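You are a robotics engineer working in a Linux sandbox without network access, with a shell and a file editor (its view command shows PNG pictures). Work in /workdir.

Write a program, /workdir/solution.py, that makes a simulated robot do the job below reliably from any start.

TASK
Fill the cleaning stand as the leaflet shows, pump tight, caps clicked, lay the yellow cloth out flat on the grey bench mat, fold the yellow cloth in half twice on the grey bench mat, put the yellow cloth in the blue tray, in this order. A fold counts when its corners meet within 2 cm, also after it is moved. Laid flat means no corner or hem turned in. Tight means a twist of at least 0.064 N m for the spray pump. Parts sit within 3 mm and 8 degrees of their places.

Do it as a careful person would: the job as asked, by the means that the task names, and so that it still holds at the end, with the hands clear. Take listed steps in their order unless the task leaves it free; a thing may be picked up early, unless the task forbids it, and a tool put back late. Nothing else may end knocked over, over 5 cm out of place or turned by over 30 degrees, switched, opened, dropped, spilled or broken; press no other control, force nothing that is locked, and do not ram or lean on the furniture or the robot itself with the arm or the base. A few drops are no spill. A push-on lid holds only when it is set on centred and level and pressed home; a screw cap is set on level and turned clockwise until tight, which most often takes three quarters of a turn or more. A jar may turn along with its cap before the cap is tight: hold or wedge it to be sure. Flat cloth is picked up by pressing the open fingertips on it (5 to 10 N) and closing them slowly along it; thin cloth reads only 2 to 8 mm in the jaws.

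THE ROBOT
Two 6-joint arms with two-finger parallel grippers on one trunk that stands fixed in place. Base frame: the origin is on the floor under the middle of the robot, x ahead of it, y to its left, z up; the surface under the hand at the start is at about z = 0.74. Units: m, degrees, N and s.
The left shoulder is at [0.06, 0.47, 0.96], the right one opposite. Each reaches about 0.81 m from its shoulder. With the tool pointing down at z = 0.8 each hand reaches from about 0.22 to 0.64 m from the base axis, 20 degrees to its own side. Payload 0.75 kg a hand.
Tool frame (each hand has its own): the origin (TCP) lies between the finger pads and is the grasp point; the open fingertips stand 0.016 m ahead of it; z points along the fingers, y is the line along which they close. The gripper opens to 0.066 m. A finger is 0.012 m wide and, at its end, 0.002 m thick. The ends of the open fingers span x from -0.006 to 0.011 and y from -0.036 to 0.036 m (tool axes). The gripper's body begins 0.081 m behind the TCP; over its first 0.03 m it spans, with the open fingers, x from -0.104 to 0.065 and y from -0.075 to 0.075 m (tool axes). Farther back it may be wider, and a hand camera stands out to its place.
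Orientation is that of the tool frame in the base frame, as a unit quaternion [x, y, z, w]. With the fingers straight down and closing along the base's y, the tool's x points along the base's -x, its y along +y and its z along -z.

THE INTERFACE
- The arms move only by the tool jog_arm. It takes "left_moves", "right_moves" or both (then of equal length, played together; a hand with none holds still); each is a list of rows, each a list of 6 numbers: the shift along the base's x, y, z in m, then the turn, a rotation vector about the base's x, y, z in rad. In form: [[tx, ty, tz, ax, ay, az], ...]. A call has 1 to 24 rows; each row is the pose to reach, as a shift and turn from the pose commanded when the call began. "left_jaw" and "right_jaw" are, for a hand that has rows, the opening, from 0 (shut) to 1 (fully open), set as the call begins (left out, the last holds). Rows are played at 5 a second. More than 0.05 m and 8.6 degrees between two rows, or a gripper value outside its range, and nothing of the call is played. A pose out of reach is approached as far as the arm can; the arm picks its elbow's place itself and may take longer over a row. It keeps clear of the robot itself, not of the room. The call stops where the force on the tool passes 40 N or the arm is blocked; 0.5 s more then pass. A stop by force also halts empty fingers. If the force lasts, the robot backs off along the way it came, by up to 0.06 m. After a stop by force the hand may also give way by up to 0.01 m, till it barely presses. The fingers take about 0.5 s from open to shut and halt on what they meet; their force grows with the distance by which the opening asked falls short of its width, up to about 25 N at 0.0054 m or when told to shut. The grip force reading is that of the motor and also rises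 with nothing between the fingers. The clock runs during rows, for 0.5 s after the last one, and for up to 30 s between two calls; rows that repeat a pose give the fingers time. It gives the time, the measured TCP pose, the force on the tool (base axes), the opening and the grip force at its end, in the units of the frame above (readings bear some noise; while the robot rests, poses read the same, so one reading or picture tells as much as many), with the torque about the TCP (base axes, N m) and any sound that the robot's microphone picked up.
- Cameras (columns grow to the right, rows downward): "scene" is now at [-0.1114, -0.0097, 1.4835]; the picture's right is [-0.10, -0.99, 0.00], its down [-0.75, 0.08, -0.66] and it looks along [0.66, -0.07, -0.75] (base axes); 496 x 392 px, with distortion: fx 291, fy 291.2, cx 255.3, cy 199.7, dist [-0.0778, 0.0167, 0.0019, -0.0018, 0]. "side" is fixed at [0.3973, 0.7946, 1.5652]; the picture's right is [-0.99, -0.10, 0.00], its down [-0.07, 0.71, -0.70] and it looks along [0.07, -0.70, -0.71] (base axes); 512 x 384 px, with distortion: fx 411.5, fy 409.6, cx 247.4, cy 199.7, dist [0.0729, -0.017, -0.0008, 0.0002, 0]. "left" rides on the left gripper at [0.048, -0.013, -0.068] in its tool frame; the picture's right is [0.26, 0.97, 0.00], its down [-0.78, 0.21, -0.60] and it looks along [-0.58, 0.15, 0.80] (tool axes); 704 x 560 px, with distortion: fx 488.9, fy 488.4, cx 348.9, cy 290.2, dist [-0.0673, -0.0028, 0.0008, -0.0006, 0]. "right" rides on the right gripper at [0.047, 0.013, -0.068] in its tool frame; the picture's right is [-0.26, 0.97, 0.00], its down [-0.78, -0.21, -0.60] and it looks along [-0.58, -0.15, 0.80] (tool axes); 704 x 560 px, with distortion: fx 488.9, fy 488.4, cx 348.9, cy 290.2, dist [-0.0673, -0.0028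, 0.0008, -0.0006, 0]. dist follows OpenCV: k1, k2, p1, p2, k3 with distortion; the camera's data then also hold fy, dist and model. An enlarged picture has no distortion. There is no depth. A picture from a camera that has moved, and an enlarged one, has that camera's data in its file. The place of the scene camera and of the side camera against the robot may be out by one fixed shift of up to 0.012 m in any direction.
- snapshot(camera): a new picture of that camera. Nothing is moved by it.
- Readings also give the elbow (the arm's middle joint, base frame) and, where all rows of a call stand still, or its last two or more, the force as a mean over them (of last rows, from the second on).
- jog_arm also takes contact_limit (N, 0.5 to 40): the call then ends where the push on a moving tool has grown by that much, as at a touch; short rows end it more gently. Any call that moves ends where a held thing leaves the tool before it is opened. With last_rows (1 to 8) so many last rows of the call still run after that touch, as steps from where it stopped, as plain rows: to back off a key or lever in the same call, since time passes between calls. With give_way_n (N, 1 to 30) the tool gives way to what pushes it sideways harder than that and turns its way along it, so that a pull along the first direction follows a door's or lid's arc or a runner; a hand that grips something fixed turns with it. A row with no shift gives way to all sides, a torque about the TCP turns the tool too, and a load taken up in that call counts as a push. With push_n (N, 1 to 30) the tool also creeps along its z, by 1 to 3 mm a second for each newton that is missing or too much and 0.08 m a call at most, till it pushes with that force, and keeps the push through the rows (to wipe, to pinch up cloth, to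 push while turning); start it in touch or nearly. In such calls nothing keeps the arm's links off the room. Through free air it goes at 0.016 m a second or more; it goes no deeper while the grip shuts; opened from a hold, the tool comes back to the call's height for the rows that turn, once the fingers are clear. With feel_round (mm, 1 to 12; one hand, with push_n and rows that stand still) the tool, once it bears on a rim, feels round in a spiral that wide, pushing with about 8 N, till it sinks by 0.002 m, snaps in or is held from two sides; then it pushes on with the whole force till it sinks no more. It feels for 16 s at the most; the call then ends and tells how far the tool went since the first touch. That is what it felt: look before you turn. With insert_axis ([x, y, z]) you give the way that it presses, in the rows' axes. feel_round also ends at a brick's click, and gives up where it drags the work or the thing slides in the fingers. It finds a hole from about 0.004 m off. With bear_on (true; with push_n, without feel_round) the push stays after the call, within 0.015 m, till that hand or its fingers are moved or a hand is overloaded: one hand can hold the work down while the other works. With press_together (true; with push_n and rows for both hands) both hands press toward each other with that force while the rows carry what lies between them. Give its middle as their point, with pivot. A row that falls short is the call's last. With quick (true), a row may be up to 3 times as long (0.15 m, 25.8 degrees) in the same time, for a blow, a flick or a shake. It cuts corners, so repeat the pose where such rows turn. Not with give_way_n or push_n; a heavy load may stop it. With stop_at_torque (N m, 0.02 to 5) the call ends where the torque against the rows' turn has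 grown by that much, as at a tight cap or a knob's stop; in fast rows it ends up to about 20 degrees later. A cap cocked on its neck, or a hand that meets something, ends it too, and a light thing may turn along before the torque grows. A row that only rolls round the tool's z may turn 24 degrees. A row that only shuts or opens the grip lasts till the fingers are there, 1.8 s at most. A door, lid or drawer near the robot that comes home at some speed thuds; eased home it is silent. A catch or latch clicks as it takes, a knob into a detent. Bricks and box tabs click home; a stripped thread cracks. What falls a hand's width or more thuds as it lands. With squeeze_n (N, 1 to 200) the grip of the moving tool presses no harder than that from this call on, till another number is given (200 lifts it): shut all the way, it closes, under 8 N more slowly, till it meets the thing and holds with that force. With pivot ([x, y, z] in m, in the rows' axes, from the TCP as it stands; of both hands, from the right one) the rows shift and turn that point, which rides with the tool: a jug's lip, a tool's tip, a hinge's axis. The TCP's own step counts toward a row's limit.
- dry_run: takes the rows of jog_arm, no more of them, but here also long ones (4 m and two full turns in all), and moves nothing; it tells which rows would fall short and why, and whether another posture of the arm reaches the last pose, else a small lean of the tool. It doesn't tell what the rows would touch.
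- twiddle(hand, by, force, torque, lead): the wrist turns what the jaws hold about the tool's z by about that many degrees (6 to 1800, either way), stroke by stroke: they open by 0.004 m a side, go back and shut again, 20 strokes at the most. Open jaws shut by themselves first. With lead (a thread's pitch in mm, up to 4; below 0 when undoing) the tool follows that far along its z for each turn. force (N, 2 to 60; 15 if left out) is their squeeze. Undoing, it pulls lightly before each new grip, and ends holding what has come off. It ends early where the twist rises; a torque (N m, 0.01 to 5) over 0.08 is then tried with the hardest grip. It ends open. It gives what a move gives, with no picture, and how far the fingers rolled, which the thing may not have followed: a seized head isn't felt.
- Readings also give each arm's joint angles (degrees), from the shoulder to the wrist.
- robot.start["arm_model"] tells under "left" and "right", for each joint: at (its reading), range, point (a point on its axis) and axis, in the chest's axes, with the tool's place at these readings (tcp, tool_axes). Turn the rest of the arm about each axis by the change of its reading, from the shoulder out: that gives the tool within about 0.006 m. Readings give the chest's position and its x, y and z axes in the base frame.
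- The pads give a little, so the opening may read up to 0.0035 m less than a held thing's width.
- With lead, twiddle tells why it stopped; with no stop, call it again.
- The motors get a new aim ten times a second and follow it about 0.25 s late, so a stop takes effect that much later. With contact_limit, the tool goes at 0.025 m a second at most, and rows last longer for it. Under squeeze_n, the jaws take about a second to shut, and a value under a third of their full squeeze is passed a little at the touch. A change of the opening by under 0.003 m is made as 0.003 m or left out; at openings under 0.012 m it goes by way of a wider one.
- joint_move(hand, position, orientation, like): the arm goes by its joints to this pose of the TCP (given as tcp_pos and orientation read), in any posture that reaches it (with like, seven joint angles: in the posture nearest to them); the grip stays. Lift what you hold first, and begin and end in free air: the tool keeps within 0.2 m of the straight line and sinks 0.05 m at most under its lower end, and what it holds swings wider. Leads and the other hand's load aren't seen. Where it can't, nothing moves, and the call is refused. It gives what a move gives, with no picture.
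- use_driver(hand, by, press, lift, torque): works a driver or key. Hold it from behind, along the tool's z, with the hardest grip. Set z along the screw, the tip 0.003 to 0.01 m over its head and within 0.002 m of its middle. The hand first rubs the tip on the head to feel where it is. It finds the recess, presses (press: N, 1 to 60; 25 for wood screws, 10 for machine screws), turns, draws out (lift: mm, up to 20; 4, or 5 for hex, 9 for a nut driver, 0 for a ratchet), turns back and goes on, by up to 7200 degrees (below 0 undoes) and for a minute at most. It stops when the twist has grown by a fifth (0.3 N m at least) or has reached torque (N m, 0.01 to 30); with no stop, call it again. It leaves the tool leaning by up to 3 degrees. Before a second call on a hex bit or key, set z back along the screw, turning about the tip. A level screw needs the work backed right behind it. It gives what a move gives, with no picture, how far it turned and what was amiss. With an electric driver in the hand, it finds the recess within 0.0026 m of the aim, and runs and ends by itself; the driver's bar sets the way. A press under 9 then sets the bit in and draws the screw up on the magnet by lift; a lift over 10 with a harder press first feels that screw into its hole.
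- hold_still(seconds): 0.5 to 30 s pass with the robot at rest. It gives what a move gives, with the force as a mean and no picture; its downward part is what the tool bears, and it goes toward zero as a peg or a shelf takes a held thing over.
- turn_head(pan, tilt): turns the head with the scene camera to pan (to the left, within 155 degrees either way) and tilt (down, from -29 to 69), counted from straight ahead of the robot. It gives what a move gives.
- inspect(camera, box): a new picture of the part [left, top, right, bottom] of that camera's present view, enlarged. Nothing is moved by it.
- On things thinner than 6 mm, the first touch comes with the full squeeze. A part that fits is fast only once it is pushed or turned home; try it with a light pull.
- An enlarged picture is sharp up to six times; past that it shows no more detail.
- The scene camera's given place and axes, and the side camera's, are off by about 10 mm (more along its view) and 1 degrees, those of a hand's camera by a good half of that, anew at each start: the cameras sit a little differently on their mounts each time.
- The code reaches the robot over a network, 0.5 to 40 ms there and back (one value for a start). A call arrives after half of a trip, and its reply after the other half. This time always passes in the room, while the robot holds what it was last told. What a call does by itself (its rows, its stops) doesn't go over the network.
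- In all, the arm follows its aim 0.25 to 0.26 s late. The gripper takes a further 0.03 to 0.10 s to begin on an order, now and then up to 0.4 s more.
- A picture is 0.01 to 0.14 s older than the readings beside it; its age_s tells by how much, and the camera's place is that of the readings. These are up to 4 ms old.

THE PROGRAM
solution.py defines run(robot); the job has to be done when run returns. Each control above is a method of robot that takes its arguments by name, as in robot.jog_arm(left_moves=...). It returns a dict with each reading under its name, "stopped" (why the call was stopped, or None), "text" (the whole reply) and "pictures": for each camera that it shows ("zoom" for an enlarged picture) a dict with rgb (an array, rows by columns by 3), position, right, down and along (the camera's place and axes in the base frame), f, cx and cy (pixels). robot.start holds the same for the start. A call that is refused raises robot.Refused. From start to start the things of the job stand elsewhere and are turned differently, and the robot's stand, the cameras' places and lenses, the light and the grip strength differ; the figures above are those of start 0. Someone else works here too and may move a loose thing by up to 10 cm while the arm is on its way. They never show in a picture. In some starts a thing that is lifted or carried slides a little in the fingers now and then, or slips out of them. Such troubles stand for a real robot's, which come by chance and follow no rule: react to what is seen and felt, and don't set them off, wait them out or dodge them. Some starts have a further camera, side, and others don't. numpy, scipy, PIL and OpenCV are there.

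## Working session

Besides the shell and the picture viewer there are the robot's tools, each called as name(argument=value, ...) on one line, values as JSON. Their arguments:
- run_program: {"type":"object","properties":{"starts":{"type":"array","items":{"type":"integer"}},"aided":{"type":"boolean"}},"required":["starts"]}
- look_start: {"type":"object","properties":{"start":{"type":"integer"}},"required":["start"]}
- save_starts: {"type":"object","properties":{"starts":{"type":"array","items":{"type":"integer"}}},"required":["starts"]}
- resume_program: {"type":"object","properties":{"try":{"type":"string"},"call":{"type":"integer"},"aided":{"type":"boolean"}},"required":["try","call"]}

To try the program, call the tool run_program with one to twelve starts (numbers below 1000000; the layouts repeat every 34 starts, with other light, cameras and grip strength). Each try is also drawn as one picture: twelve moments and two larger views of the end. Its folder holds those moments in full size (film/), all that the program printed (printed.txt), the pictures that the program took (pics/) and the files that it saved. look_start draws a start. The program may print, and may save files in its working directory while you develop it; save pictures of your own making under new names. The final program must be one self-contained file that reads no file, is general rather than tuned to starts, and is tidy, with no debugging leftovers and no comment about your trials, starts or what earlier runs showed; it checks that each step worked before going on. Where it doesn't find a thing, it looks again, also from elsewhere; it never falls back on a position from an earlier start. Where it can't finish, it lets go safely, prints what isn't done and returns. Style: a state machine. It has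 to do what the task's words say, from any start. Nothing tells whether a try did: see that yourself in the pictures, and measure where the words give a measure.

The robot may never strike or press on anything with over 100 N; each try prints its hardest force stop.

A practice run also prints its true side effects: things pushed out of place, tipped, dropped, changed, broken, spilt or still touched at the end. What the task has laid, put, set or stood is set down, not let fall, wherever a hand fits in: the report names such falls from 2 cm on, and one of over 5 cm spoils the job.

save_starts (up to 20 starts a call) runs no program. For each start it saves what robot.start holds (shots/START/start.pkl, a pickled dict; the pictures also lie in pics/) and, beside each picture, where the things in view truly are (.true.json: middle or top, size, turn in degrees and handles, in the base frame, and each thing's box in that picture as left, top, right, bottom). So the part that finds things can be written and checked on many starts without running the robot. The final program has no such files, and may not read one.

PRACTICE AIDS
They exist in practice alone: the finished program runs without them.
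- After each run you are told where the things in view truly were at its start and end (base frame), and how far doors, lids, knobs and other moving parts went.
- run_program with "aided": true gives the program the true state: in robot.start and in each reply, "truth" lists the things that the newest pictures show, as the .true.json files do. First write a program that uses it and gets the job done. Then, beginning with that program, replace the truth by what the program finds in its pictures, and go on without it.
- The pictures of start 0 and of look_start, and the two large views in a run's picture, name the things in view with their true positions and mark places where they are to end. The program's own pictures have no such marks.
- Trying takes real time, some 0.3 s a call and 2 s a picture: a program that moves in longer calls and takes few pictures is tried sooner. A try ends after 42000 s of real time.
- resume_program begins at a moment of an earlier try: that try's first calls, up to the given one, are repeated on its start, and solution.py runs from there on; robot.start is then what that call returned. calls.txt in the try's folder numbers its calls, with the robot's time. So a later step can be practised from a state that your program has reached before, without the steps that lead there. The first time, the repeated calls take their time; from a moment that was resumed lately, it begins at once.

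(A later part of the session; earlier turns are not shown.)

```bash
cd /workdir/dev; python3 - <<'E'
s=open('e10.py').read()
s=s.replace("e=ends+np.cross(UP,unit(ends[1]-ends[0]))*0.021","e=np.array([[ends[0][0],-0.028,TABLE],[ends[0][0]+0.3,-0.028,TABLE]])")
s=s.replace("turning=wrap(bearing(np.cross(UP,ends[1]-ends[0]))-bearing(pinches['left'].inward))\n            s.land","turning=wrap(np.pi/2-bearing(pinches['left'].inward))\n            s.land")
s=s.replace("""        return s.posed(pinches,tips,wrap(bearing(np.cross(UP,along))-bearing(pinches['left'].inward)),upright=layers==1)
""","""        P=s.posed(pinches,tips,wrap(bearing(np.cross(UP,along))-bearing(pinches['left'].inward)),upright=layers==1)
        if s.over:
            T=P['left']*TIP; P['left']=Pose(T.p,turn(np.cross(way,UP)*max(0,20*DEG-np.arcsin(T.R[:,2]@way)))@T.R)*TIP.inverse()
        return P
""")
s=s.replace("s.plan_pinches(pinches,15); s.rec","s.plan_pinches(pinches,15); note('  repinch',[(round(p.yaw/DEG),round(angle_between(p.tool.R[:,2],-UP)/DEG)) for p in pinches.values()]); s.rec")
open('e10.py','w').write(s)
E
sed -i "s/'  nopic')/'  nopic','  repin')/" mock2.py
for l in 1 27 24; do python3 mock2.py e10.py $l 2>&1 | tail -32 | cut -c1-130 | grep -v "^ \[" | tr '\n' '|' | sed 's/  */ /g'; echo; done
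```

```text
judge_cloth 0 1 cpu 0.6|0 SHAPE [294.4 296.2 295.3 296.3] [417.8 418.1] fill 1.006 area 0.977 [np.float64(1.0), np.float64(1.0), np.float64(1.0), np.flo|fold 0 3 cpu 0.6|0 FOLD 1 [[ 0.3 -0.1 0.7]|37 TRIAL 1 3 0.042|37 repinch [(2, 16), (17, 20)]|71 TRIAL 1 0 0.042|71 repinch [(-1, 16), (-1, 11)]|104 TRIAL 1 1 0.042|104 repinch [(-2, 16), (-2, 11)]|137 TRIAL 1 2 0.042|137 repinch [(-2, 11), (-2, 11)]|171 TRIAL 1 3 0.042|171 repinch [(-2, 16), (-2, 11)]|204 TRIAL 1 0 0.042|204 repinch [(-2, 16), (-2, 6)]|237 TRIAL 1 2 0|judge_cloth 237 228 cpu 5.2|241 SHAPE [149. 221.5 148.4 222.7] [272.2 262.3] fill 1.008 area 0.369 [np.float64(1.0), np.float64(1.0), np.float64(1.0), np.f|spread 241 231 cpu 5.3|241 ACTION 0.32148488193760183 [(array([0.3, 0. ]), np.float64(1.0)), (array([ 0.5, -0.1]), np.float64(1.0))] stuck False|judge_cloth 281 261 cpu 5.9|286 SHAPE [150.3 223.3 148.7 222.9] [273.3 263.8] fill 1.009 area 0.374 [np.float64(1.0), np.float64(1.0), np.float64(1.0), np.f|spread 286 264 cpu 6.0|286 ACTION 0.3720566495291953 [(array([0.5, 0. ]), np.float64(1.0)), (array([ 0.3, -0.1]), np.float64(1.0))] stuck False|judge_cloth 326 294 cpu 6.6|330 SHAPE [150.3 223.3 148.7 222.9] [273.3 263.8] fill 1.009 area 0.374 [np.float64(1.0), np.float64(1.0), np.float64(1.0), np.f|spread 330 297 cpu 6.7|330 ACTION 0.4812374838375219 [(array([0.3, 0. ]), np.float64(1.0)), (array([ 0.5, -0.1]), np.float64(1.0))] stuck False|
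judge_cloth 0 1 cpu 0.6|0 SHAPE [294.4 296.2 295.1 296.2] [417.9 417.7] fill 1.007 area 0.977 [np.float64(1.0), np.float64(1.0), np.float64(1.0), np.flo|fold 0 3 cpu 0.6|0 FOLD 1 [[ 0.3 -0.1 0.7]|37 TRIAL 1 3 0.042|37 repinch [(2, 16), (17, 20)]|71 TRIAL 1 0 0.042|71 repinch [(-1, 16), (-1, 11)]|104 TRIAL 1 1 0.042|104 repinch [(-2, 16), (-2, 11)]|137 TRIAL 1 2 0.042|137 repinch [(-2, 11), (-2, 11)]|170 TRIAL 1 3 0.042|170 repinch [(-2, 16), (-2, 11)]|203 TRIAL 1 0 0.042|203 repinch [(-2, 16), (-2, 6)]|237 TRIAL 1 2 0|judge_cloth 237 228 cpu 5.1|241 SHAPE [148.8 225.2 147.6 224.9] [277.8 261. ] fill 1.010 area 0.374 [np.float64(1.0), np.float64(1.0), np.float64(1.0), np.f|spread 241 231 cpu 5.2|241 ACTION 0.30772755267460966 [(array([0.3, 0. ]), np.float64(1.0)), (array([ 0.5, -0.2]), np.float64(1.0))] stuck False|judge_cloth 283 262 cpu 5.8|287 SHAPE [149.2 225.6 149. 226.7] [279. 262.4] fill 1.010 area 0.378 [np.float64(1.0), np.float64(1.0), np.float64(1.0), np.f|spread 287 265 cpu 5.9|287 ACTION 0.34492066060185494 [(array([ 0.5, -0. ]), np.float64(1.0)), (array([ 0.3, -0.1]), np.float64(0.9711360571277318))] s|judge_cloth 328 295 cpu 6.5|332 SHAPE [149.2 225.6 149. 226.7] [279. 262.4] fill 1.010 area 0.378 [np.float64(1.0), np.float64(1.0), np.float64(1.0), np.f|spread 332 298 cpu 6.5|332 ACTION 0.461395677623855 [(array([0.3, 0. ]), np.float64(1.0)), (array([ 0.5, -0.2]), np.float64(1.0))] stuck False|
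judge_cloth 0 1 cpu 0.5|0 SHAPE [294.3 296.2 295.3 296.4] [417.7 418.2] fill 1.007 area 0.977 [np.float64(1.0), np.float64(1.0), np.float64(1.0), np.flo|fold 0 3 cpu 0.6|0 FOLD 1 [[ 0.3 -0.1 0.7]|Traceback (most recent call last):| File "/workdir/dev/mock2.py", line 32, in <module>| while st and k<8: print(st.__name__,'%.0f'%M.t,M.n,'cpu %.1f'%time.process_time()); st=st(); k+=1| ~~^^| File "/workdir/out/sol_src.py", line 2905, in fold| folder.fold(quad, *plan)| ~~~~~~~~~~~^^^^^^^^^^^^^| File "<string>", line 76, in fold| File "/workdir/out/sol_src.py", line 2625, in half_lay| return [self.posed(pinches, {hand: ends.mean(0) + np.cross(UP, along) * back + UP * z - along * SIDE[hand] * half * 0.99| ~~~~~~~~~~^^^^^^^^^^^^^^^^^^^^^^^^^^^^^^^^^^^^^^^^^^^^^^^^^^^^^^^^^^^^^^^^^^^^^^^^^^^^^^^^^^^^^^^^^^^^^^^^^^^^^^| for hand in HANDS}, turning) for back, z in line]| ^^^^^^^^^^^^^^^^^^^^^^^^^^^^| File "/workdir/out/sol_src.py", line 2321, in posed| poses = {hand: self.held_at(hand, tips[hand], turn(np.cross(unit(middle - tips[hand]), UP) * apart * DEG)| ~~~~~~~~~~~~^^^^^^^^^^^^^^^^^^^^^^^^^^^^^^^^^^^^^^^^^^^^^^^^^^^^^^^^^^^^^^^^^^^^^^^^^^^^^^| @ rot_z(turning) @ (tool_down(pinch.yaw) if upright else pinch.tool.R))| ^^^^^^^^^^^^^^^^^^^^^^^^^^^^^^^^^^^^^^^^^^^^^^^^^^^^^^^^^^^^^^^^^^^^^^^| File "/workdir/out/sol_src.py", line 2307, in held_at| raise Trouble(f"the {hand} hand cannot hold the cloth where it has to")|sol.Trouble: the right hand cannot hold the cloth where it has to|
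```

```bash
cd /workdir/dev; sed -i 's/t+=np.outer(\[-1,1\],al)\*0.016$/t=t.mean(0)+np.outer([-1,1],al)*(0.148 if J.folds_made==1 else 0.074)/; s/-Y\*0.15+np.outer(\[-1,1\],X)\*0.016;/.mean(0)-Y*0.15+np.outer([-1,1],X)*0.148;/' mock2.py
for l in 1 6 5; do python3 mock2.py e10.py $l 2>&1 | tail -22 | cut -c1-110 | grep -v "^ \[" | tr '\n' '|' | sed 's/  */ /g'; echo; done
```

```text
137 TRIAL 1 2 0.042|137 repinch [(-1, 16), (-1, 16)]|170 TRIAL 1 3 0.042|170 repinch [(-1, 11), (14, 16)]|203 TRIAL 1 0 0.042|203 repinch [(0, 16), (0, 16)]|236 TRIAL 1 2 0|judge_cloth 236 228 cpu 5.3|240 SHAPE [149. 292.9 148. 292.7] [330.3 326.3] fill 1.010 area 0.488 [np.float64(1.0), np.float64(1.0), n|fold 240 231 cpu 5.4|240 FOLD 2 [[ 0.5 0. 0.7]|263 TRIAL 2 3 0|273 STACKPIC 0|277 STACKPIC 50|281 STACKPIC 100|judge_cloth 281 278 cpu 6.5|284 SHAPE [144.8 147.1 144.4 147.3] [205.8 207. ] fill 1.009 area 0.239 [np.float64(1.0), np.float64(1.0), n|stow 284 281 cpu 6.6|judge_cloth 313 302 cpu 6.8|316 SHAPE [148.4 149.4 148. 149.3] [210.1 210.7] fill 1.014 area 0.249 [np.float64(1.0), np.float64(1.0), n|finish 316 305 cpu 6.9|
139 repinch [(-1, 16), (-1, 16)]|172 TRIAL 1 3 0.042|172 repinch [(0, 11), (15, 16)]|206 TRIAL 1 0 0.042|206 repinch [(-1, 6), (-1, 11)]|239 TRIAL 1 2 0|judge_cloth 239 228 cpu 4.6|243 SHAPE [148.6 292.7 148.5 292.8] [331.2 325.3] fill 1.010 area 0.488 [np.float64(1.0), np.float64(1.0), n|fold 243 231 cpu 4.8|243 FOLD 2 [[ 0.5 -0. 0.7]|266 TRIAL 2 3 0|273 STACKPIC 0|276 STACKPIC 50|280 STACKPIC 100|284 STACKPIC 150|judge_cloth 284 279 cpu 5.4|289 SHAPE [145.8 145.3 145. 145.6] [202.9 208.3] fill 1.016 area 0.239 [np.float64(1.0), np.float64(1.0), n|stow 289 282 cpu 5.5|judge_cloth 315 302 cpu 5.7|318 SHAPE [148. 149.4 148.6 149.4] [208. 213.1] fill 1.013 area 0.249 [np.float64(1.0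), np.float64(1.0), n|finish 318 305 cpu 5.7|
137 repinch [(-1, 16), (-1, 16)]|170 TRIAL 1 3 0.042|170 repinch [(-1, 11), (14, 16)]|203 TRIAL 1 0 0.042|203 repinch [(0, 11), (0, 11)]|237 TRIAL 1 2 0|judge_cloth 237 228 cpu 5.0|241 SHAPE [148.5 294.2 148. 292.9] [333.6 324. ] fill 1.009 area 0.488 [np.float64(1.0), np.float64(1.0), n|fold 241 231 cpu 5.1|241 FOLD 2 [[ 0.5 -0. 0.7]|267 TRIAL 2 3 0|274 STACKPIC 0|276 STACKPIC 50|278 STACKPIC 100|282 STACKPIC 150|judge_cloth 282 279 cpu 6.1|287 SHAPE [144.4 146.8 145.2 145.8] [203.8 207.8] fill 1.014 area 0.239 [np.float64(1.0), np.float64(1.0), n|stow 287 282 cpu 6.2|judge_cloth 314 302 cpu 6.4|316 SHAPE [148. 149.5 148.4 149.5] [208.5 212.4] fill 1.013 area 0.249 [np.float64(1.0), np.float64(1.0), n|finish 316 305 cpu 6.5|
```

```bash
cd /workdir/dev; python3 mk.py e10.py; rm -rf ../parts_016; cp -r ../parts ../parts_016; cp ../solution.py ../out/sol016.py
```

```text
(no output)
```

run_program(starts=[35,46,55,57,67,40,61,73,74], aided=true)

```text
start 35: the program ran to its end; ended at 1040 s after 703 calls; force stops 0; side effects: none; picture: runs/016_start35/film.png
truly, at the start (base frame, m): spray bottle middle [0.298, 0.083, 0.781], turned 149.0 degrees; swab tube middle [0.404, 0.227, 0.778], turned 73.0 degrees; dust blower middle [0.46, 0.429, 0.799], turned 62.0 degrees; dust brush middle [0.304, 0.318, 0.799], turned -71.0 degrees; spray pump middle [0.467, 0.322, 0.753], turned 69.0 degrees; blue cap middle [0.326, 0.399, 0.751], turned 64.0 degrees; green cap middle [0.377, 0.146, 0.748], turned -76.0 degrees; yellow cloth middle [0.427, -0.018, 0.76], its own corners [[0.426, 0.074, 0.743], [0.462, -0.027, 0.743], [0.49, -0.16, 0.743], [0.318, 0.014, 0.743]], 33% lying open;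 grey bench mat top [0.595, 0.03, 0.74], turned -90.0 degrees; care tray top [0.445, -0.282, 0.744], turned -90.0 degrees; drilled block middle [0.314, 0.29, 0.772], turned -71.0 degrees; blue tray middle [0.445, -0.282, 0.751], turned -90.0 degrees; leaflet middle [0.731, 0.169, 0.873], turned -92.0 degrees; glass back middle [0.45, 0.645, 0.753], turned -90.0 degrees; large parts board middle [0.464, 0.645, 0.746], turned -90.0 degrees; phone frame middle [0.345, 0.645, 0.756], turned -90.0 degrees
truly, at the end (base frame, m): spray bottle middle [0.549, 0.357, 0.786], turned -55.0 degrees; swab tube middle [0.549, 0.273, 0.783], turned 25.0 degrees; dust blower middle [0.548, 0.227, 0.804], turned 134.0 degrees; dust brush middle [0.549, 0.309, 0.8], turned -107.0 degrees; spray pump middle [0.549, 0.357, 0.803], turned 0.0 degrees; blue cap middle [0.549, 0.357, 0.841], turned 30.0 degrees; green cap middle [0.549, 0.273, 0.819], turned -115.0 degrees; yellow cloth middle [0.438, 0.008, 0.743], its own corners [[0.297, -0.137, 0.743], [0.591, -0.137, 0.743], [0.578, 0.162, 0.743], [0.287, 0.154, 0.744]], 100% lying open; grey bench mat top [0.595, 0.03, 0.74], turned -90.0 degrees; care tray top [0.447, -0.278, 0.744], turned -90.0 degrees; phone frame middle [0.345, 0.645, 0.756], turned -90.0 degrees; glass back middle [0.45, 0.645, 0.753], turned -90.0 degrees; large parts board middle [0.464, 0.645, 0.746], turned -90.0 degrees; drilled block middle [0.314, 0.29, 0.772], turned -71.0 degrees; thumb nut middle [0.385, 0.807, 0.751], turned -90.0 degrees; blue tray middle [0.447, -0.278, 0.751], turned -90.0 degrees

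start 46: the program ran to its end; ended at 1013 s after 696 calls; force stops 0; side effects: none; picture: runs/016_start46/film.png
truly, at the start (base frame, m): spray bottle middle [0.432, 0.164, 0.781], turned -13.0 degrees; swab tube middle [0.383, 0.247, 0.778], turned 16.0 degrees; dust blower middle [0.494, 0.398, 0.799], turned 65.0 degrees; dust brush middle [0.334, 0.392, 0.799], turned -93.0 degrees; spray pump middle [0.323, 0.472, 0.753], turned -172.0 degrees; blue cap middle [0.367, 0.027, 0.751], turned -52.0 degrees; green cap middle [0.313, 0.225, 0.748], turned 77.0 degrees; yellow cloth middle [0.511, -0.025, 0.757], its own corners [[0.452, 0.056, 0.743], [0.543, -0.018, 0.743], [0.647, -0.096, 0.743], [0.405, -0.099, 0.743]], 36% lying open; grey bench mat top [0.595, 0.03, 0.74], turned -90.0 degrees; care tray top [0.445, -0.282, 0.744], turned -90.0 degrees; drilled block middle [0.332, 0.362, 0.772], turned -93.0 degrees; blue tray middle [0.445, -0.282, 0.751], turned -90.0 degrees; leaflet middle [0.717, 0.182, 0.873], turned -80.0 degrees
truly, at the end (base frame, m): spray bottle middle [0.549, 0.357, 0.786], turned -123.0 degrees; swab tube middle [0.549, 0.273, 0.783], turned -45.0 degrees; dust blower middle [0.549, 0.227, 0.804], turned -7.0 degrees; dust brush middle [0.549, 0.309, 0.8], turned -153.0 degrees; spray pump middle [0.549, 0.357, 0.803], turned 104.0 degrees; blue cap middle [0.549, 0.357, 0.841], turned 1.0 degrees; green cap middle [0.549, 0.273, 0.819], turned 57.0 degrees; yellow cloth middle [0.424, -0.077, 0.746], its own corners [[0.571, -0.135, 0.743], [0.274, -0.142, 0.748], [0.289, -0.165, 0.746], [0.578, -0.146, 0.748]], 51% lying open; grey bench mat top [0.595, 0.03, 0.74], turned -90.0 degrees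; care tray top [0.445, -0.282, 0.744], turned -90.0 degrees; phone frame middle [0.345, 0.645, 0.756], turned -90.0 degrees; drilled block middle [0.332, 0.362, 0.772], turned -93.0 degrees; glass back middle [0.45, 0.645, 0.753], turned -90.0 degrees; large parts board middle [0.463, 0.645, 0.746], turned -90.0 degrees; thumb nut middle [0.385, 0.807, 0.751], turned -90.0 degrees; blue tray middle [0.445, -0.282, 0.751], turned -90.0 degrees

start 55: the program ran to its end; ended at 935 s after 680 calls; force stops 0; side effects: none; picture: runs/016_start55/film.png
truly, at the start (base frame, m): spray bottle middle [0.458, 0.434, 0.781], turned 69.0 degrees; swab tube middle [0.41, 0.085, 0.778], turned 170.0 degrees; dust blower middle [0.359, 0.23, 0.799], turned 121.0 degrees; dust brush middle [0.315, 0.431, 0.799], turned -98.0 degrees; spray pump middle [0.44, 0.293, 0.753], turned 76.0 degrees; blue cap middle [0.313, 0.082, 0.751], turned 124.0 degrees; green cap middle [0.53, 0.078, 0.748], turned -59.0 degrees; yellow cloth middle [0.456, -0.045, 0.758], its own corners [[0.434, 0.046, 0.743], [0.491, -0.033, 0.743], [0.564, -0.149, 0.763], [0.328, -0.043, 0.743]], 35% lying open; grey bench mat top [0.595, 0.03, 0.74], turned -90.0 degrees; care tray top [0.445, -0.282, 0.744], turned -90.0 degrees; drilled block middle [0.311, 0.402, 0.772], turned -98.0 degrees; blue tray middle [0.445, -0.282, 0.751], turned -90.0 degrees; leaflet middle [0.735, 0.274, 0.873], turned -82.0 degrees
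truly, at the end (base frame, m): spray bottle middle [0.549, 0.357, 0.786], turned -50.0 degrees; swab tube middle [0.549, 0.273, 0.783], turned 121.0 degrees; dust blower middle [0.549, 0.228, 0.804], turned 72.0 degrees; dust brush middle [0.549, 0.309, 0.8], turned -146.0 degrees; spray pump middle [0.549, 0.357, 0.803], turned 144.0 degrees; blue cap middle [0.549, 0.357, 0.841], turned 178.0 degrees; green cap middle [0.549, 0.273, 0.819], turned -67.0 degrees; yellow cloth middle [0.429, 0.01, 0.743], its own corners [[0.276, 0.149, 0.747], [0.567, 0.164, 0.743], [0.58, -0.134, 0.745], [0.285, -0.138, 0.743]], 100% lying open; grey bench mat top [0.595, 0.03, 0.74], turned -90.0 degrees; care tray top [0.445, -0.282, 0.744], turned -90.0 degrees; phone frame middle [0.345, 0.645, 0.756], turned -90.0 degrees; drilled block middle [0.311, 0.402, 0.772], turned -98.0 degrees; glass back middle [0.45, 0.645, 0.753], turned -90.0 degrees; large parts board middle [0.463, 0.645, 0.746], turned -90.0 degrees; thumb nut middle [0.385, 0.807, 0.751], turned -90.0 degrees; blue tray middle [0.445, -0.282, 0.751], turned -90.0 degrees

start 57: the program ran to its end; ended at 1182 s after 841 calls; force stops 0; side effects: care tray was pushed out of place; care tray was dropped, not set down; picture: runs/016_start57/film.png
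truly, at the start (base frame, m): spray bottle middle [0.446, 0.171, 0.781], turned 177.0 degrees; swab tube middle [0.447, 0.224, 0.778], turned 171.0 degrees; dust blower middle [0.512, 0.417, 0.799], turned 139.0 degrees; dust brush middle [0.302, 0.427, 0.799], turned -95.0 degrees; spray pump middle [0.358, 0.068, 0.753], turned 88.0 degrees; blue cap middle [0.382, 0.308, 0.751], turned -134.0 degrees; green cap middle [0.472, 0.328, 0.748], turned 168.0 degrees; yellow cloth middle [0.454, -0.029, 0.763], its own corners [[0.425, 0.052, 0.743], [0.48, -0.029, 0.743], [0.575, -0.106, 0.753], [0.34, -0.008, 0.749]], 23% lying open; grey bench mat top [0.595, 0.03, 0.74], turned -90.0 degrees; care tray top [0.445, -0.282, 0.744], turned -90.0 degrees; drilled block middle [0.299, 0.397, 0.772], turned -95.0 degrees; blue tray middle [0.445, -0.282, 0.751], turned -90.0 degrees; leaflet middle [0.749, 0.149, 0.873], turned -90.0 degrees
truly, at the end (base frame, m): spray bottle middle [0.549, 0.357, 0.786], turned 7.0 degrees; swab tube middle [0.549, 0.273, 0.783], turned 123.0 degrees; dust blower middle [0.549, 0.228, 0.804], turned 79.0 degrees; dust brush middle [0.549, 0.309, 0.8], turned -153.0 degrees; blue cap middle [0.549, 0.357, 0.841], turned -116.0 degrees; green cap middle [0.549, 0.273, 0.819], turned 108.0 degrees; yellow cloth middle [0.397, -0.013, 0.743], its own corners [[0.222, -0.12, 0.74], [0.282, 0.162, 0.743], [0.571, 0.1, 0.745], [0.507, -0.191, 0.743]], 100% lying open; grey bench mat top [0.595, 0.03, 0.74], turned -90.0 degrees; care tray top [0.423, -0.122, 0.749], turned -6.0 degrees; phone frame middle [0.345, 0.645, 0.756], turned -90.0 degrees; drilled block middle [0.298, 0.401, 0.772], turned -96.0 degrees; glass back middle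 [0.45, 0.645, 0.753], turned -90.0 degrees; large parts board middle [0.464, 0.645, 0.746], turned -90.0 degrees; thumb nut middle [0.385, 0.807, 0.751], turned -90.0 degrees

start 67: the program ran to its end; ended at 1080 s after 724 calls; force stops 0; side effects: care tray was pushed out of place; picture: runs/016_start67/film.png
truly, at the start (base frame, m): spray bottle middle [0.42, 0.364, 0.781], turned -156.0 degrees; swab tube middle [0.359, 0.122, 0.778], turned -120.0 degrees; dust blower middle [0.363, 0.23, 0.799], turned -75.0 degrees; dust brush middle [0.307, 0.37, 0.799], turned -71.0 degrees; spray pump middle [0.494, 0.232, 0.753], turned -96.0 degrees; blue cap middle [0.445, 0.256, 0.751], turned -162.0 degrees; green cap middle [0.409, 0.146, 0.748], turned -175.0 degrees; yellow cloth middle [0.49, -0.014, 0.759], its own corners [[0.498, 0.08, 0.743], [0.531, -0.021, 0.743], [0.552, -0.158, 0.743], [0.366, 0.02, 0.743]], 37% lying open; grey bench mat top [0.595, 0.03, 0.74], turned -90.0 degrees; care tray top [0.445, -0.282, 0.744], turned -90.0 degrees; drilled block middle [0.317, 0.341, 0.772], turned -71.0 degrees; blue tray middle [0.445, -0.282, 0.751], turned -90.0 degrees
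truly, at the end (base frame, m): spray bottle middle [0.549, 0.357, 0.786], turned 82.0 degrees; swab tube middle [0.549, 0.273, 0.783], turned -157.0 degrees; dust blower middle [0.549, 0.228, 0.804], turned 33.0 degrees; dust brush middle [0.549, 0.309, 0.8], turned -119.0 degrees; spray pump middle [0.549, 0.357, 0.803], turned -94.0 degrees; blue cap middle [0.549, 0.357, 0.841], turned -151.0 degrees; green cap middle [0.549, 0.273, 0.819], turned 147.0 degrees; yellow cloth middle [0.427, 0.005, 0.747], its own corners [[0.281, 0.156, 0.745], [0.579, 0.144, 0.746], [0.563, -0.144, 0.749], [0.286, -0.137, 0.747]], 97% lying open; grey bench mat top [0.595, 0.03, 0.74], turned -90.0 degrees; care tray top [0.462, -0.146, 0.744], turned -99.0 degrees; phone frame middle [0.345, 0.645, 0.756], turned -90.0 degrees; drilled block middle [0.317, 0.34, 0.772], turned -71.0 degrees; glass back middle [0.45, 0.645, 0.753], turned -90.0 degrees; large parts board middle [0.463, 0.645, 0.746], turned -90.0 degrees; thumb nut middle [0.385, 0.807, 0.751], turned -90.0 degrees

start 40: the program ran to its end; ended at 949 s after 649 calls; force stops 0; side effects: none; picture: runs/016_start40/film.png
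truly, at the start (base frame, m): spray bottle middle [0.443, 0.341, 0.781], turned 149.0 degrees; swab tube middle [0.447, 0.189, 0.778], turned 154.0 degrees; dust blower middle [0.469, 0.087, 0.799], turned -133.0 degrees; dust brush middle [0.315, 0.297, 0.799], turned -82.0 degrees; spray pump middle [0.38, 0.125, 0.753], turned -65.0 degrees; blue cap middle [0.504, 0.405, 0.751], turned 127.0 degrees; green cap middle [0.386, 0.209, 0.748], turned 13.0 degrees; yellow cloth middle [0.389, -0.065, 0.763], its own corners [[0.36, 0.016, 0.743], [0.415, -0.065, 0.743], [0.509, -0.142, 0.749], [0.271, -0.049, 0.757]], 23% lying open; grey bench mat top [0.545, -0.02, 0.74], turned -90.0 degrees; care tray top [0.395, -0.332, 0.744], turned -90.0 degrees; drilled block middle [0.319, 0.267, 0.772], turned -82.0 degrees; blue tray middle [0.395, -0.332, 0.751], turned -90.0 degrees; leaflet middle [0.698, 0.031, 0.873], turned -81.0 degrees
truly, at the end (base frame, m): spray bottle middle [0.499, 0.307, 0.786], turned 107.0 degrees; swab tube middle [0.499, 0.223, 0.783], turned 106.0 degrees; dust blower middle [0.498, 0.177, 0.804], turned -171.0 degrees; dust brush middle [0.499, 0.26, 0.8], turned -118.0 degrees; spray pump middle [0.499, 0.307, 0.803], turned 18.0 degrees; blue cap middle [0.499, 0.307, 0.841], turned 150.0 degrees; green cap middle [0.499, 0.223, 0.819], turned -11.0 degrees; yellow cloth middle [0.36, 0.043, 0.753], its own corners [[0.392, 0.003, 0.759], [0.273, 0.051, 0.751], [0.33, 0.008, 0.743], [0.278, 0.132, 0.752]], 33% lying open; grey bench mat top [0.545, -0.02, 0.74], turned -90.0 degrees; care tray top [0.395, -0.332, 0.744], turned -90.0 degrees; phone frame middle [0.295, 0.595, 0.756], turned -90.0 degrees; glass back middle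 [0.4, 0.595, 0.753], turned -90.0 degrees; large parts board middle [0.413, 0.595, 0.746], turned -90.0 degrees; thumb nut middle [0.335, 0.757, 0.751], turned -90.0 degrees; blue tray middle [0.395, -0.332, 0.751], turned -90.0 degrees; press bar middle [0.263, 0.845, 0.756], turned -90.0 degrees

start 61: the program ran to its end; ended at 936 s after 679 calls; force stops 0; side effects: none; picture: runs/016_start61/film.png
truly, at the start (base frame, m): spray bottle middle [0.513, 0.421, 0.781], turned 91.0 degrees; swab tube middle [0.465, 0.225, 0.778], turned -35.0 degrees; dust blower middle [0.383, 0.172, 0.799], turned -170.0 degrees; dust brush middle [0.314, 0.34, 0.799], turned -85.0 degrees; spray pump middle [0.421, 0.329, 0.753], turned 30.0 degrees; blue cap middle [0.336, 0.413, 0.751], turned -22.0 degrees; green cap middle [0.339, 0.111, 0.748], turned 26.0 degrees; yellow cloth middle [0.522, -0.089, 0.762], its own corners [[0.486, -0.01, 0.743], [0.55, -0.086, 0.743], [0.649, -0.161, 0.748], [0.433, -0.067, 0.757]], 25% lying open; grey bench mat top [0.595, -0.02, 0.74], turned -90.0 degrees; care tray top [0.445, -0.332, 0.744], turned -90.0 degrees; drilled block middle [0.317, 0.31, 0.772], turned -85.0 degrees; blue tray middle [0.445, -0.332, 0.751], turned -90.0 degrees
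truly, at the end (base frame, m): spray bottle middle [0.549, 0.307, 0.786], turned -76.0 degrees; swab tube middle [0.549, 0.223, 0.783], turned -83.0 degrees; dust blower middle [0.55, 0.176, 0.804], turned -51.0 degrees; dust brush middle [0.549, 0.259, 0.8], turned -144.0 degrees; spray pump middle [0.549, 0.307, 0.803], turned -81.0 degrees; blue cap middle [0.549, 0.307, 0.841], turned 36.0 degrees; green cap middle [0.549, 0.223, 0.819], turned 33.0 degrees; yellow cloth middle [0.412, -0.057, 0.743], its own corners [[0.287, 0.105, 0.75], [0.243, -0.179, 0.744], [0.532, -0.224, 0.743], [0.578, 0.067, 0.748]], 100% lying open; grey bench mat top [0.595, -0.02, 0.74], turned -90.0 degrees; care tray top [0.446, -0.332, 0.744], turned -90.0 degrees; phone frame middle [0.345, 0.595, 0.756], turned -90.0 degrees; glass back middle [0.45, 0.595, 0.753], turned -90.0 degrees; large parts board middle [0.464, 0.595, 0.746], turned -90.0 degrees; thumb nut middle [0.385, 0.757, 0.751], turned -90.0 degrees; drilled block middle [0.317, 0.31, 0.772], turned -86.0 degrees; blue tray middle [0.446, -0.332, 0.751], turned -90.0 degrees

start 73: the program ran to its end; ended at 789 s after 523 calls; force stops 1, the hardest at 40 N; side effects: care tray tipped; care tray was pushed out of place; care tray is still touched; picture: runs/016_start73/film.png
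truly, at the start (base frame, m): spray bottle middle [0.492, 0.138, 0.781], turned -24.0 degrees; swab tube middle [0.49, 0.33, 0.778], turned -118.0 degrees; dust blower middle [0.366, 0.1, 0.799], turned 122.0 degrees; dust brush middle [0.375, 0.348, 0.799], turned -60.0 degrees; spray pump middle [0.369, 0.214, 0.753], turned -164.0 degrees; blue cap middle [0.436, 0.428, 0.751], turned -172.0 degrees; green cap middle [0.289, -0.018, 0.748], turned 124.0 degrees; yellow cloth middle [0.54, -0.092, 0.759], its own corners [[0.506, 0.003, 0.743], [0.564, -0.082, 0.743], [0.663, -0.16, 0.743], [0.508, -0.087, 0.76]], 31% lying open; care tray top [0.445, -0.332, 0.744], turned -90.0 degrees; blue tray middle [0.445, -0.332, 0.751], turned -90.0 degrees; drilled block middle [0.39, 0.322, 0.772], turned -60.0 degrees; leaflet middle [0.688, 0.2, 0.873], turned -101.0 degrees
truly, at the end (base frame, m): spray bottle middle [0.549, 0.307, 0.786], turned -9.0 degrees; swab tube middle [0.549, 0.223, 0.783], turned -177.0 degrees; dust blower middle [0.549, 0.178, 0.804], turned 74.0 degrees; dust brush middle [0.549, 0.258, 0.8], turned -108.0 degrees; spray pump middle [0.549, 0.307, 0.803], turned 140.0 degrees; blue cap middle [0.549, 0.307, 0.841], turned 176.0 degrees; green cap middle [0.549, 0.223, 0.819], turned 110.0 degrees; yellow cloth middle [0.424, -0.053, 0.746], its own corners [[0.277, -0.182, 0.743], [0.568, -0.202, 0.744], [0.489, 0.066, 0.743], [0.302, 0.036, 0.763]], 87% lying open; grey bench mat top [0.595, -0.02, 0.74], turned -90.0 degrees; care tray top [0.21, 0.094, 0.809], turned 0.0 degrees; phone frame middle [0.345, 0.595, 0.756], turned -90.0 degrees; glass back middle [0.45, 0.595, 0.753], turned -90.0 degrees; large parts board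 middle [0.464, 0.595, 0.746], turned -90.0 degrees; thumb nut middle [0.385, 0.757, 0.751], turned -90.0 degrees; press bar middle [0.313, 0.845, 0.756], turned -90.0 degrees; drilled block middle [0.39, 0.321, 0.772], turned -61.0 degrees

start 74: the program ran to its end; ended at 832 s after 542 calls; force stops 0; side effects: none; picture: runs/016_start74/film.png
truly, at the start (base frame, m): spray bottle middle [0.443, 0.341, 0.781], turned 149.0 degrees; swab tube middle [0.447, 0.189, 0.778], turned 154.0 degrees; dust blower middle [0.469, 0.087, 0.799], turned -133.0 degrees; dust brush middle [0.315, 0.297, 0.799], turned -82.0 degrees; spray pump middle [0.38, 0.125, 0.753], turned -65.0 degrees; blue cap middle [0.504, 0.405, 0.751], turned 127.0 degrees; green cap middle [0.386, 0.209, 0.748], turned 13.0 degrees; yellow cloth middle [0.389, -0.065, 0.763], its own corners [[0.36, 0.016, 0.743], [0.415, -0.065, 0.743], [0.509, -0.142, 0.749], [0.271, -0.049, 0.757]], 23% lying open; grey bench mat top [0.545, -0.02, 0.74], turned -90.0 degrees; care tray top [0.395, -0.332, 0.744], turned -90.0 degrees; drilled block middle [0.319, 0.267, 0.772], turned -82.0 degrees; blue tray middle [0.395, -0.332, 0.751], turned -90.0 degrees; leaflet middle [0.698, 0.031, 0.873], turned -81.0 degrees
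truly, at the end (base frame, m): spray bottle middle [0.499, 0.307, 0.786], turned 137.0 degrees; swab tube middle [0.499, 0.223, 0.783], turned 106.0 degrees; dust blower middle [0.499, 0.177, 0.804], turned -169.0 degrees; dust brush middle [0.499, 0.259, 0.8], turned -118.0 degrees; spray pump middle [0.499, 0.307, 0.803], turned 30.0 degrees; blue cap middle [0.499, 0.307, 0.841], turned 148.0 degrees; green cap middle [0.499, 0.223, 0.819], turned -37.0 degrees; yellow cloth middle [0.363, 0.068, 0.762], its own corners [[0.245, 0.076, 0.746], [0.279, 0.066, 0.745], [0.35, 0.153, 0.743], [0.326, 0.103, 0.749]], 21% lying open; grey bench mat top [0.545, -0.02, 0.74], turned -90.0 degrees; care tray top [0.395, -0.332, 0.744], turned -90.0 degrees; phone frame middle [0.295, 0.595, 0.756], turned -90.0 degrees; glass back middle [0.4, 0.595, 0.753], turned -90.0 degrees; large parts board middle [0.413, 0.595, 0.746], turned -90.0 degrees; thumb nut middle [0.335, 0.757, 0.751], turned -90.0 degrees; blue tray middle [0.395, -0.332, 0.751], turned -90.0 degrees; press bar middle [0.263, 0.845, 0.756], turned -90.0 degrees
```

```bash
cd /workdir/runs; for s in 35 46 57 73; do echo == $s; grep -E "ACTION|Trouble|TRUE judge|FOLD|TRIAL|no plan|Traceback|Error" 016_start$s/notes.txt | sed -E 's/np.float64//g; s/array//g; s/ +/ /g; s/TRUE judge open ([0-9.]+) top ([0-9.]+).*/J \1 \2/; s/ACTION ([0-9.]{4})[0-9]*/A \1/; s/([0-9]\.[0-9]{2})[0-9]+/\1/g' | cut -c1-110 | tr '\n' '|' | cut -c1-2600; echo; done
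```

```text
== 35
[241 328s] J 0.33 0.79|[241 328s] A 0.65 [(([0.32, 0.01]), (0.77)), (([ 0.5 , -0.16]), (1.0))] stuck False|[269 368s] J 0.98 0.74|[269 368s] FOLD 1 [[ 0.28 -0.1 0.74]|[301 406s] TRIAL 1 3 0.04|[301 406s] Trouble in fold: the cloth is out of reach.|[311 422s] J 0.59 0.75|[311 422s] FOLD 2 [[ 0.49 0.05 0.75]|[345 453s] TRIAL 2 2 0|[355 468s] J 0.32 0.77|[377 500s] J 0.29 0.79|[377 500s] A 1.21 [(([ 0.51, -0.19]), (1.0))] stuck True|[395 531s] J 0.51 0.77|[395 531s] A 0.22 [(([0.3 , 0.15]), (0.18)), (([ 0.43, -0.1 ]), (0.82))] stuck False|[424 580s] J 1.0 0.74|[424 580s] FOLD 1 [[ 0.28 -0.1 0.74]|[450 623s] TRIAL 1 0 0.04|[450 623s] Trouble in fold: the cloth is out of reach.|[460 640s] J 0.59 0.76|[460 640s] A 0.44 [(([ 0.28, -0.14]), (0.92)), (([ 0.57, -0.13]), (0.88))] stuck False|[489 687s] J 0.99 0.76|[489 687s] A 0.66 [(([0.3 , 0.16]), (1.0)), (([ 0.29, -0.14]), (0.88))] stuck False|[518 737s] J 1.0 0.74|[518 737s] FOLD 1 [[ 0.28 -0.1 0.74]|[544 779s] TRIAL 1 1 0.04|[544 779s] Trouble in fold: the cloth is out of reach.|[554 795s] J 0.59 0.76|[554 795s] A 2.94 [(([0.28, 0.04]), (0.61))] stuck True|[571 826s] J 0.38 0.77|[571 826s] A 0.03 [(([0.56, 0.04]), (0.0))] stuck False|[587 854s] J 0.2 0.79|[587 854s] A 0.24 [(([0.28, 0.13]), (0.45)), (([0.45, 0.01]), (0.51))] stuck False|[614 899s] J 0.21 0.79|[614 899s] A 0.61 [(([0.27, 0.03]), (0.0))] stuck True|[624 911s] Trouble in spread: the cloth has slipped out of the fingers.|[630 920s] J 0.21 0.79|[630 920s] A 0.31 [(([ 0.34, -0.1 ]), (1.0))] stuck False|[646 949s] J 0.17 0.81|[646 949s] A 0.50 [(([0.41, 0.07]), (0.73)), (([ 0.25, -0.03]), (1.0))] stuck False|[673 991s] J 0.91 0.77|[673 991s] A 1.09 [(([0.57, 0.15]), (0.69)), (([0.29, 0.13]), (0.94))] stuck False|[703 1040s] J 1.0 0.74|

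== 46
[116 180s] Trouble in tighten: the pump has slipped in the fingers.|[251 347s] J 0.36 0.79|[251 347s] A 0.47 [(([ 0.4, -0.1]), (1.0)), (([ 0.64, -0.09]), (0.85))] stuck False|[282 393s] J 0.98 0.75|[282 393s] FOLD 1 [[ 0.27 -0.09 0.74]|[314 431s] TRIAL 1 2 0.04|[314 431s] Trouble in fold: the cloth is out of reach.|[324 448s] J 0.61 0.75|[324 448s] A 0.62 [(([ 0.28, -0.13]), (0.98)), (([ 0.56, -0.12]), (0.90))] stuck False|[353 499s] J 1.0 0.75|[353 499s] FOLD 1 [[ 0.27 -0.09 0.74]|[379 542s] TRIAL 1 3 0.04|[379 542s] Trouble in fold: the cloth is out of reach.|[388 556s] J 0.61 0.75|[388 556s] FOLD 2 [[ 0.49 0.05 0.75]|[422 591s] TRIAL 2 1 0|[430 604s] J 0.33 0.77|[452 635s] J 0.44 0.78|[452 635s] A 1.56 [(([ 0.4 , -0.07]), (1.0))] stuck True|[454 641s] Trouble in spread: the cloth is not where it was.|[459 650s] J 0.44 0.78|[459 650s] A 0.72 [(([ 0.41, -0.07]), (1.0)), (([ 0.37, -0.36]), (0.42))] stuck False|[491 700s] J 0.37 0.79|[491 700s] A 0.46 [(([0.29, 0.19]), (0.54)), (([0.48, 0.01]), (0.72))] stuck False|[523 744s] J 0.38 0.78|[523 744s] A 0.69 [(([0.25, 0.05]), (0.84))] stuck True|[540 775s] J 0.44 0.78|[540 775s] A 0.04 [(([0.29, 0.16]), (0.36)), (([ 0.39, -0.05]), (0.0))] stuck False|[569 818s] J 0.86 0.76|[569 818s] A 0.21 [(([0.56, 0.11]), (0.99)), (([0.27, 0.12]), (0.47))] stuck False|[599 872s] J 1.0 0.75|[599 872s] A 0.68 [(([0.3 , 0.16]), (1.0)), (([ 0.29, -0.14]), (0.65))] stuck False|[628 922s] J 0.96 0.77|[628 922s] A 2.11 [(([0.21, 0.05]), (0.61)), (([ 0.28, -0.24]), (0.86))] stuck False|[657 968s] J 1.0 0.74|[657 968s] FOLD 1 [[ 0.27 -0.09 0.74]|[693 1008s] TRIAL 1 3 0|[696 1013s] J 0.51 0.76|

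== 57
[30 43s] Trouble in fetch: the move was stopped: stopped in row 3 (left hand): the held thing left the tool; t|[144 207s] Trouble in tighten: the pump has slipped in the fingers.|[160 230s] Trouble in tighten: the pump has slipped in the fingers.|[283 370s] J 0.23 0.81|[283 370s] A 0.60 [(([ 0.35, -0.01]), (1.0)), (([ 0.58, -0.08]), (0.87))] stuck False|[296 387s] Trouble in spread: the cloth has slipped out of the fingers.|[309 407s] J 0.25 0.79|[309 407s] A 0.73 [(([ 0.34, -0.01]), (1.0)), (([ 0.6 , -0.11]), (1.0))] stuck False|[339 454s] J 0.99 0.74|[339 454s] FOLD 1 [[ 0.28 -0.1 0.74]|[371 493s] TRIAL 1 1 0.04|[371 493s] Trouble in fold: the cloth is out of reach.|[381 509s] J 0.57 0.76|[381 509s] FOLD 2 [[ 0.49 0.05 0.75]|[415 535s] TRIAL 2 3 0|[423 548s] J 0.31 0.78|[445 578s] J 0.44 0.79|[445 578s] A 0.42 [(([ 0.41, -0.08]), (0.84)), (([ 0.37, -0.36]), (0.51))] stuck False|[477 631s] J 0.45 0.78|[477 631s] A 0.30 [(([0.34, 0.2 ]), (0.39)), (([ 0.34, -0.07]), (0.20))] stuck False|[510 679s] J 0.6 0.76|[510 679s] A 1.95 [(([0.47, 0.13]), (0.96)), (([ 0.44, -0.16]), (0.80))] stuck False|[539 720s] J 1.0 0.75|[539 720s] FOLD 1 [[ 0.28 -0.1 0.74]|[567 760s] TRIAL 1 2 0.04|[567 760s] Trouble in fold: the cloth is out of reach.|[577 776s] J 0.58 0.76|[577 776s] FOLD 2 [[ 0.5 0.04 0.75]|[611 811s] TRIAL 2 3 0|[621 826s] J 0.31 0.78|[643 862s] J 0.35 0.79|[643 862s] A 2.06 [(([ 0.35, -0.17]), (0.98))] stuck True|[660 901s] J 0.33 0.79|[660 901s] A 0.48 [(([0.41, 0.35]), (0.93)), (([0.34, 0.12]), (0.73))] stuck False|[692 954s] J 0.36 0.79|[692 954s] A 0.49 [(([0.41, 0.11]), (0.63)), (([ 0.3 , -0.13]), (0.85))] stuck False|[722 1002s] J 0.26 0.80|[722 1002s] A 1.84 [(([0.23, 0.22]), (1.0)), (([0.32, 0.11]), (1.0))] stuck False|[751 1050s] J 0.37 0.79|[751 1050s] A 2.74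 [(([0.5 , 0.04]), (0.91)), (([ 0.36, -0.1 ]), (1.0))] stuck False|[779 1091s] J 0.84 0.77|[779 1091s] A 0.36 [(([0.26, 0.12]), (0.53)), (([ 0.32, -0.16]), (0.82))] stuck False|[811 1134s] J 0.85 0.77|[811 1134s] A 0.48 [(([0.53, 0.19]), (1.0)), (([ 0.53, -0.1 ]), (0.56))] stuck False|[841 1182s] J 1.0 0.74|

== 73
[223 298s] J 0.31 0.79|[223 298s] A 0.12 [(([ 0.66, -0.16]), (1.0))] stuck False|[241 333s] J 0.39 0.78|[241 333s] A 0.55 [(([0.31, 0.08]), (0.77)), (([0.58, 0. ]), (1.0))] stuck False|[273 382s] J 0.82 0.77|[273 382s] A 0.42 [(([ 0.55, -0.03]), (0.79)), (([ 0.37, -0.24]), (0.84))] stuck False|[279 390s] Trouble in spread: the move was stopped: stopped in row 3 (right hand): the force on the tool passe|[289 406s] J 0.82 0.77|[289 406s] A 1.19 [(([ 0.54, -0.03]), (0.93)), (([ 0.38, -0.24]), (0.99))] stuck False|[319 458s] J 0.97 0.76|[319 458s] A 0.67 [(([ 0.55, -0.06]), (1.0))] stuck True|[338 492s] J 0.99 0.75|[338 492s] A 1.08 [(([0.32, 0.11]), (1.0)), (([ 0.25, -0.13]), (0.52))] stuck False|[349 511s] Trouble in spread: the move was stopped: stopped in row 3 (left hand): the held thing left the tool|[362 530s] J 0.93 0.76|[362 530s] A 2.03 [(([0.32, 0.11]), (1.0)), (([ 0.24, -0.18]), (0.90))] stuck False|[392 575s] J 0.39 0.77|[392 575s] A 0.25 [(([ 0.39, -0.13]), (0.54))] stuck False|[408 600s] J 0.36 0.79|[408 600s] A 1.56 [(([0.34, 0.14]), (1.0)), (([ 0.53, -0.08]), (0.85))] stuck False|[438 647s] J 0.35 0.83|[438 647s] A 0.68 [(([ 0.31, -0.01]), (1.0)), (([ 0.49, -0.08]), (0.89))] stuck False|[465 693s] J 0.61 0.77|[465 693s] A 0.89 [(([ 0.27, -0.14]), (0.74)), (([ 0.55, -0.06]), (0.30))] stuck False|[496 745s] J 0.92 0.76|[496 745s] A 1.46 [(([0.55, 0.11]), (0.91)), (([0.32, 0.11]), (0.92))] stuck False|[523 789s] J 0.87 0.78|
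```

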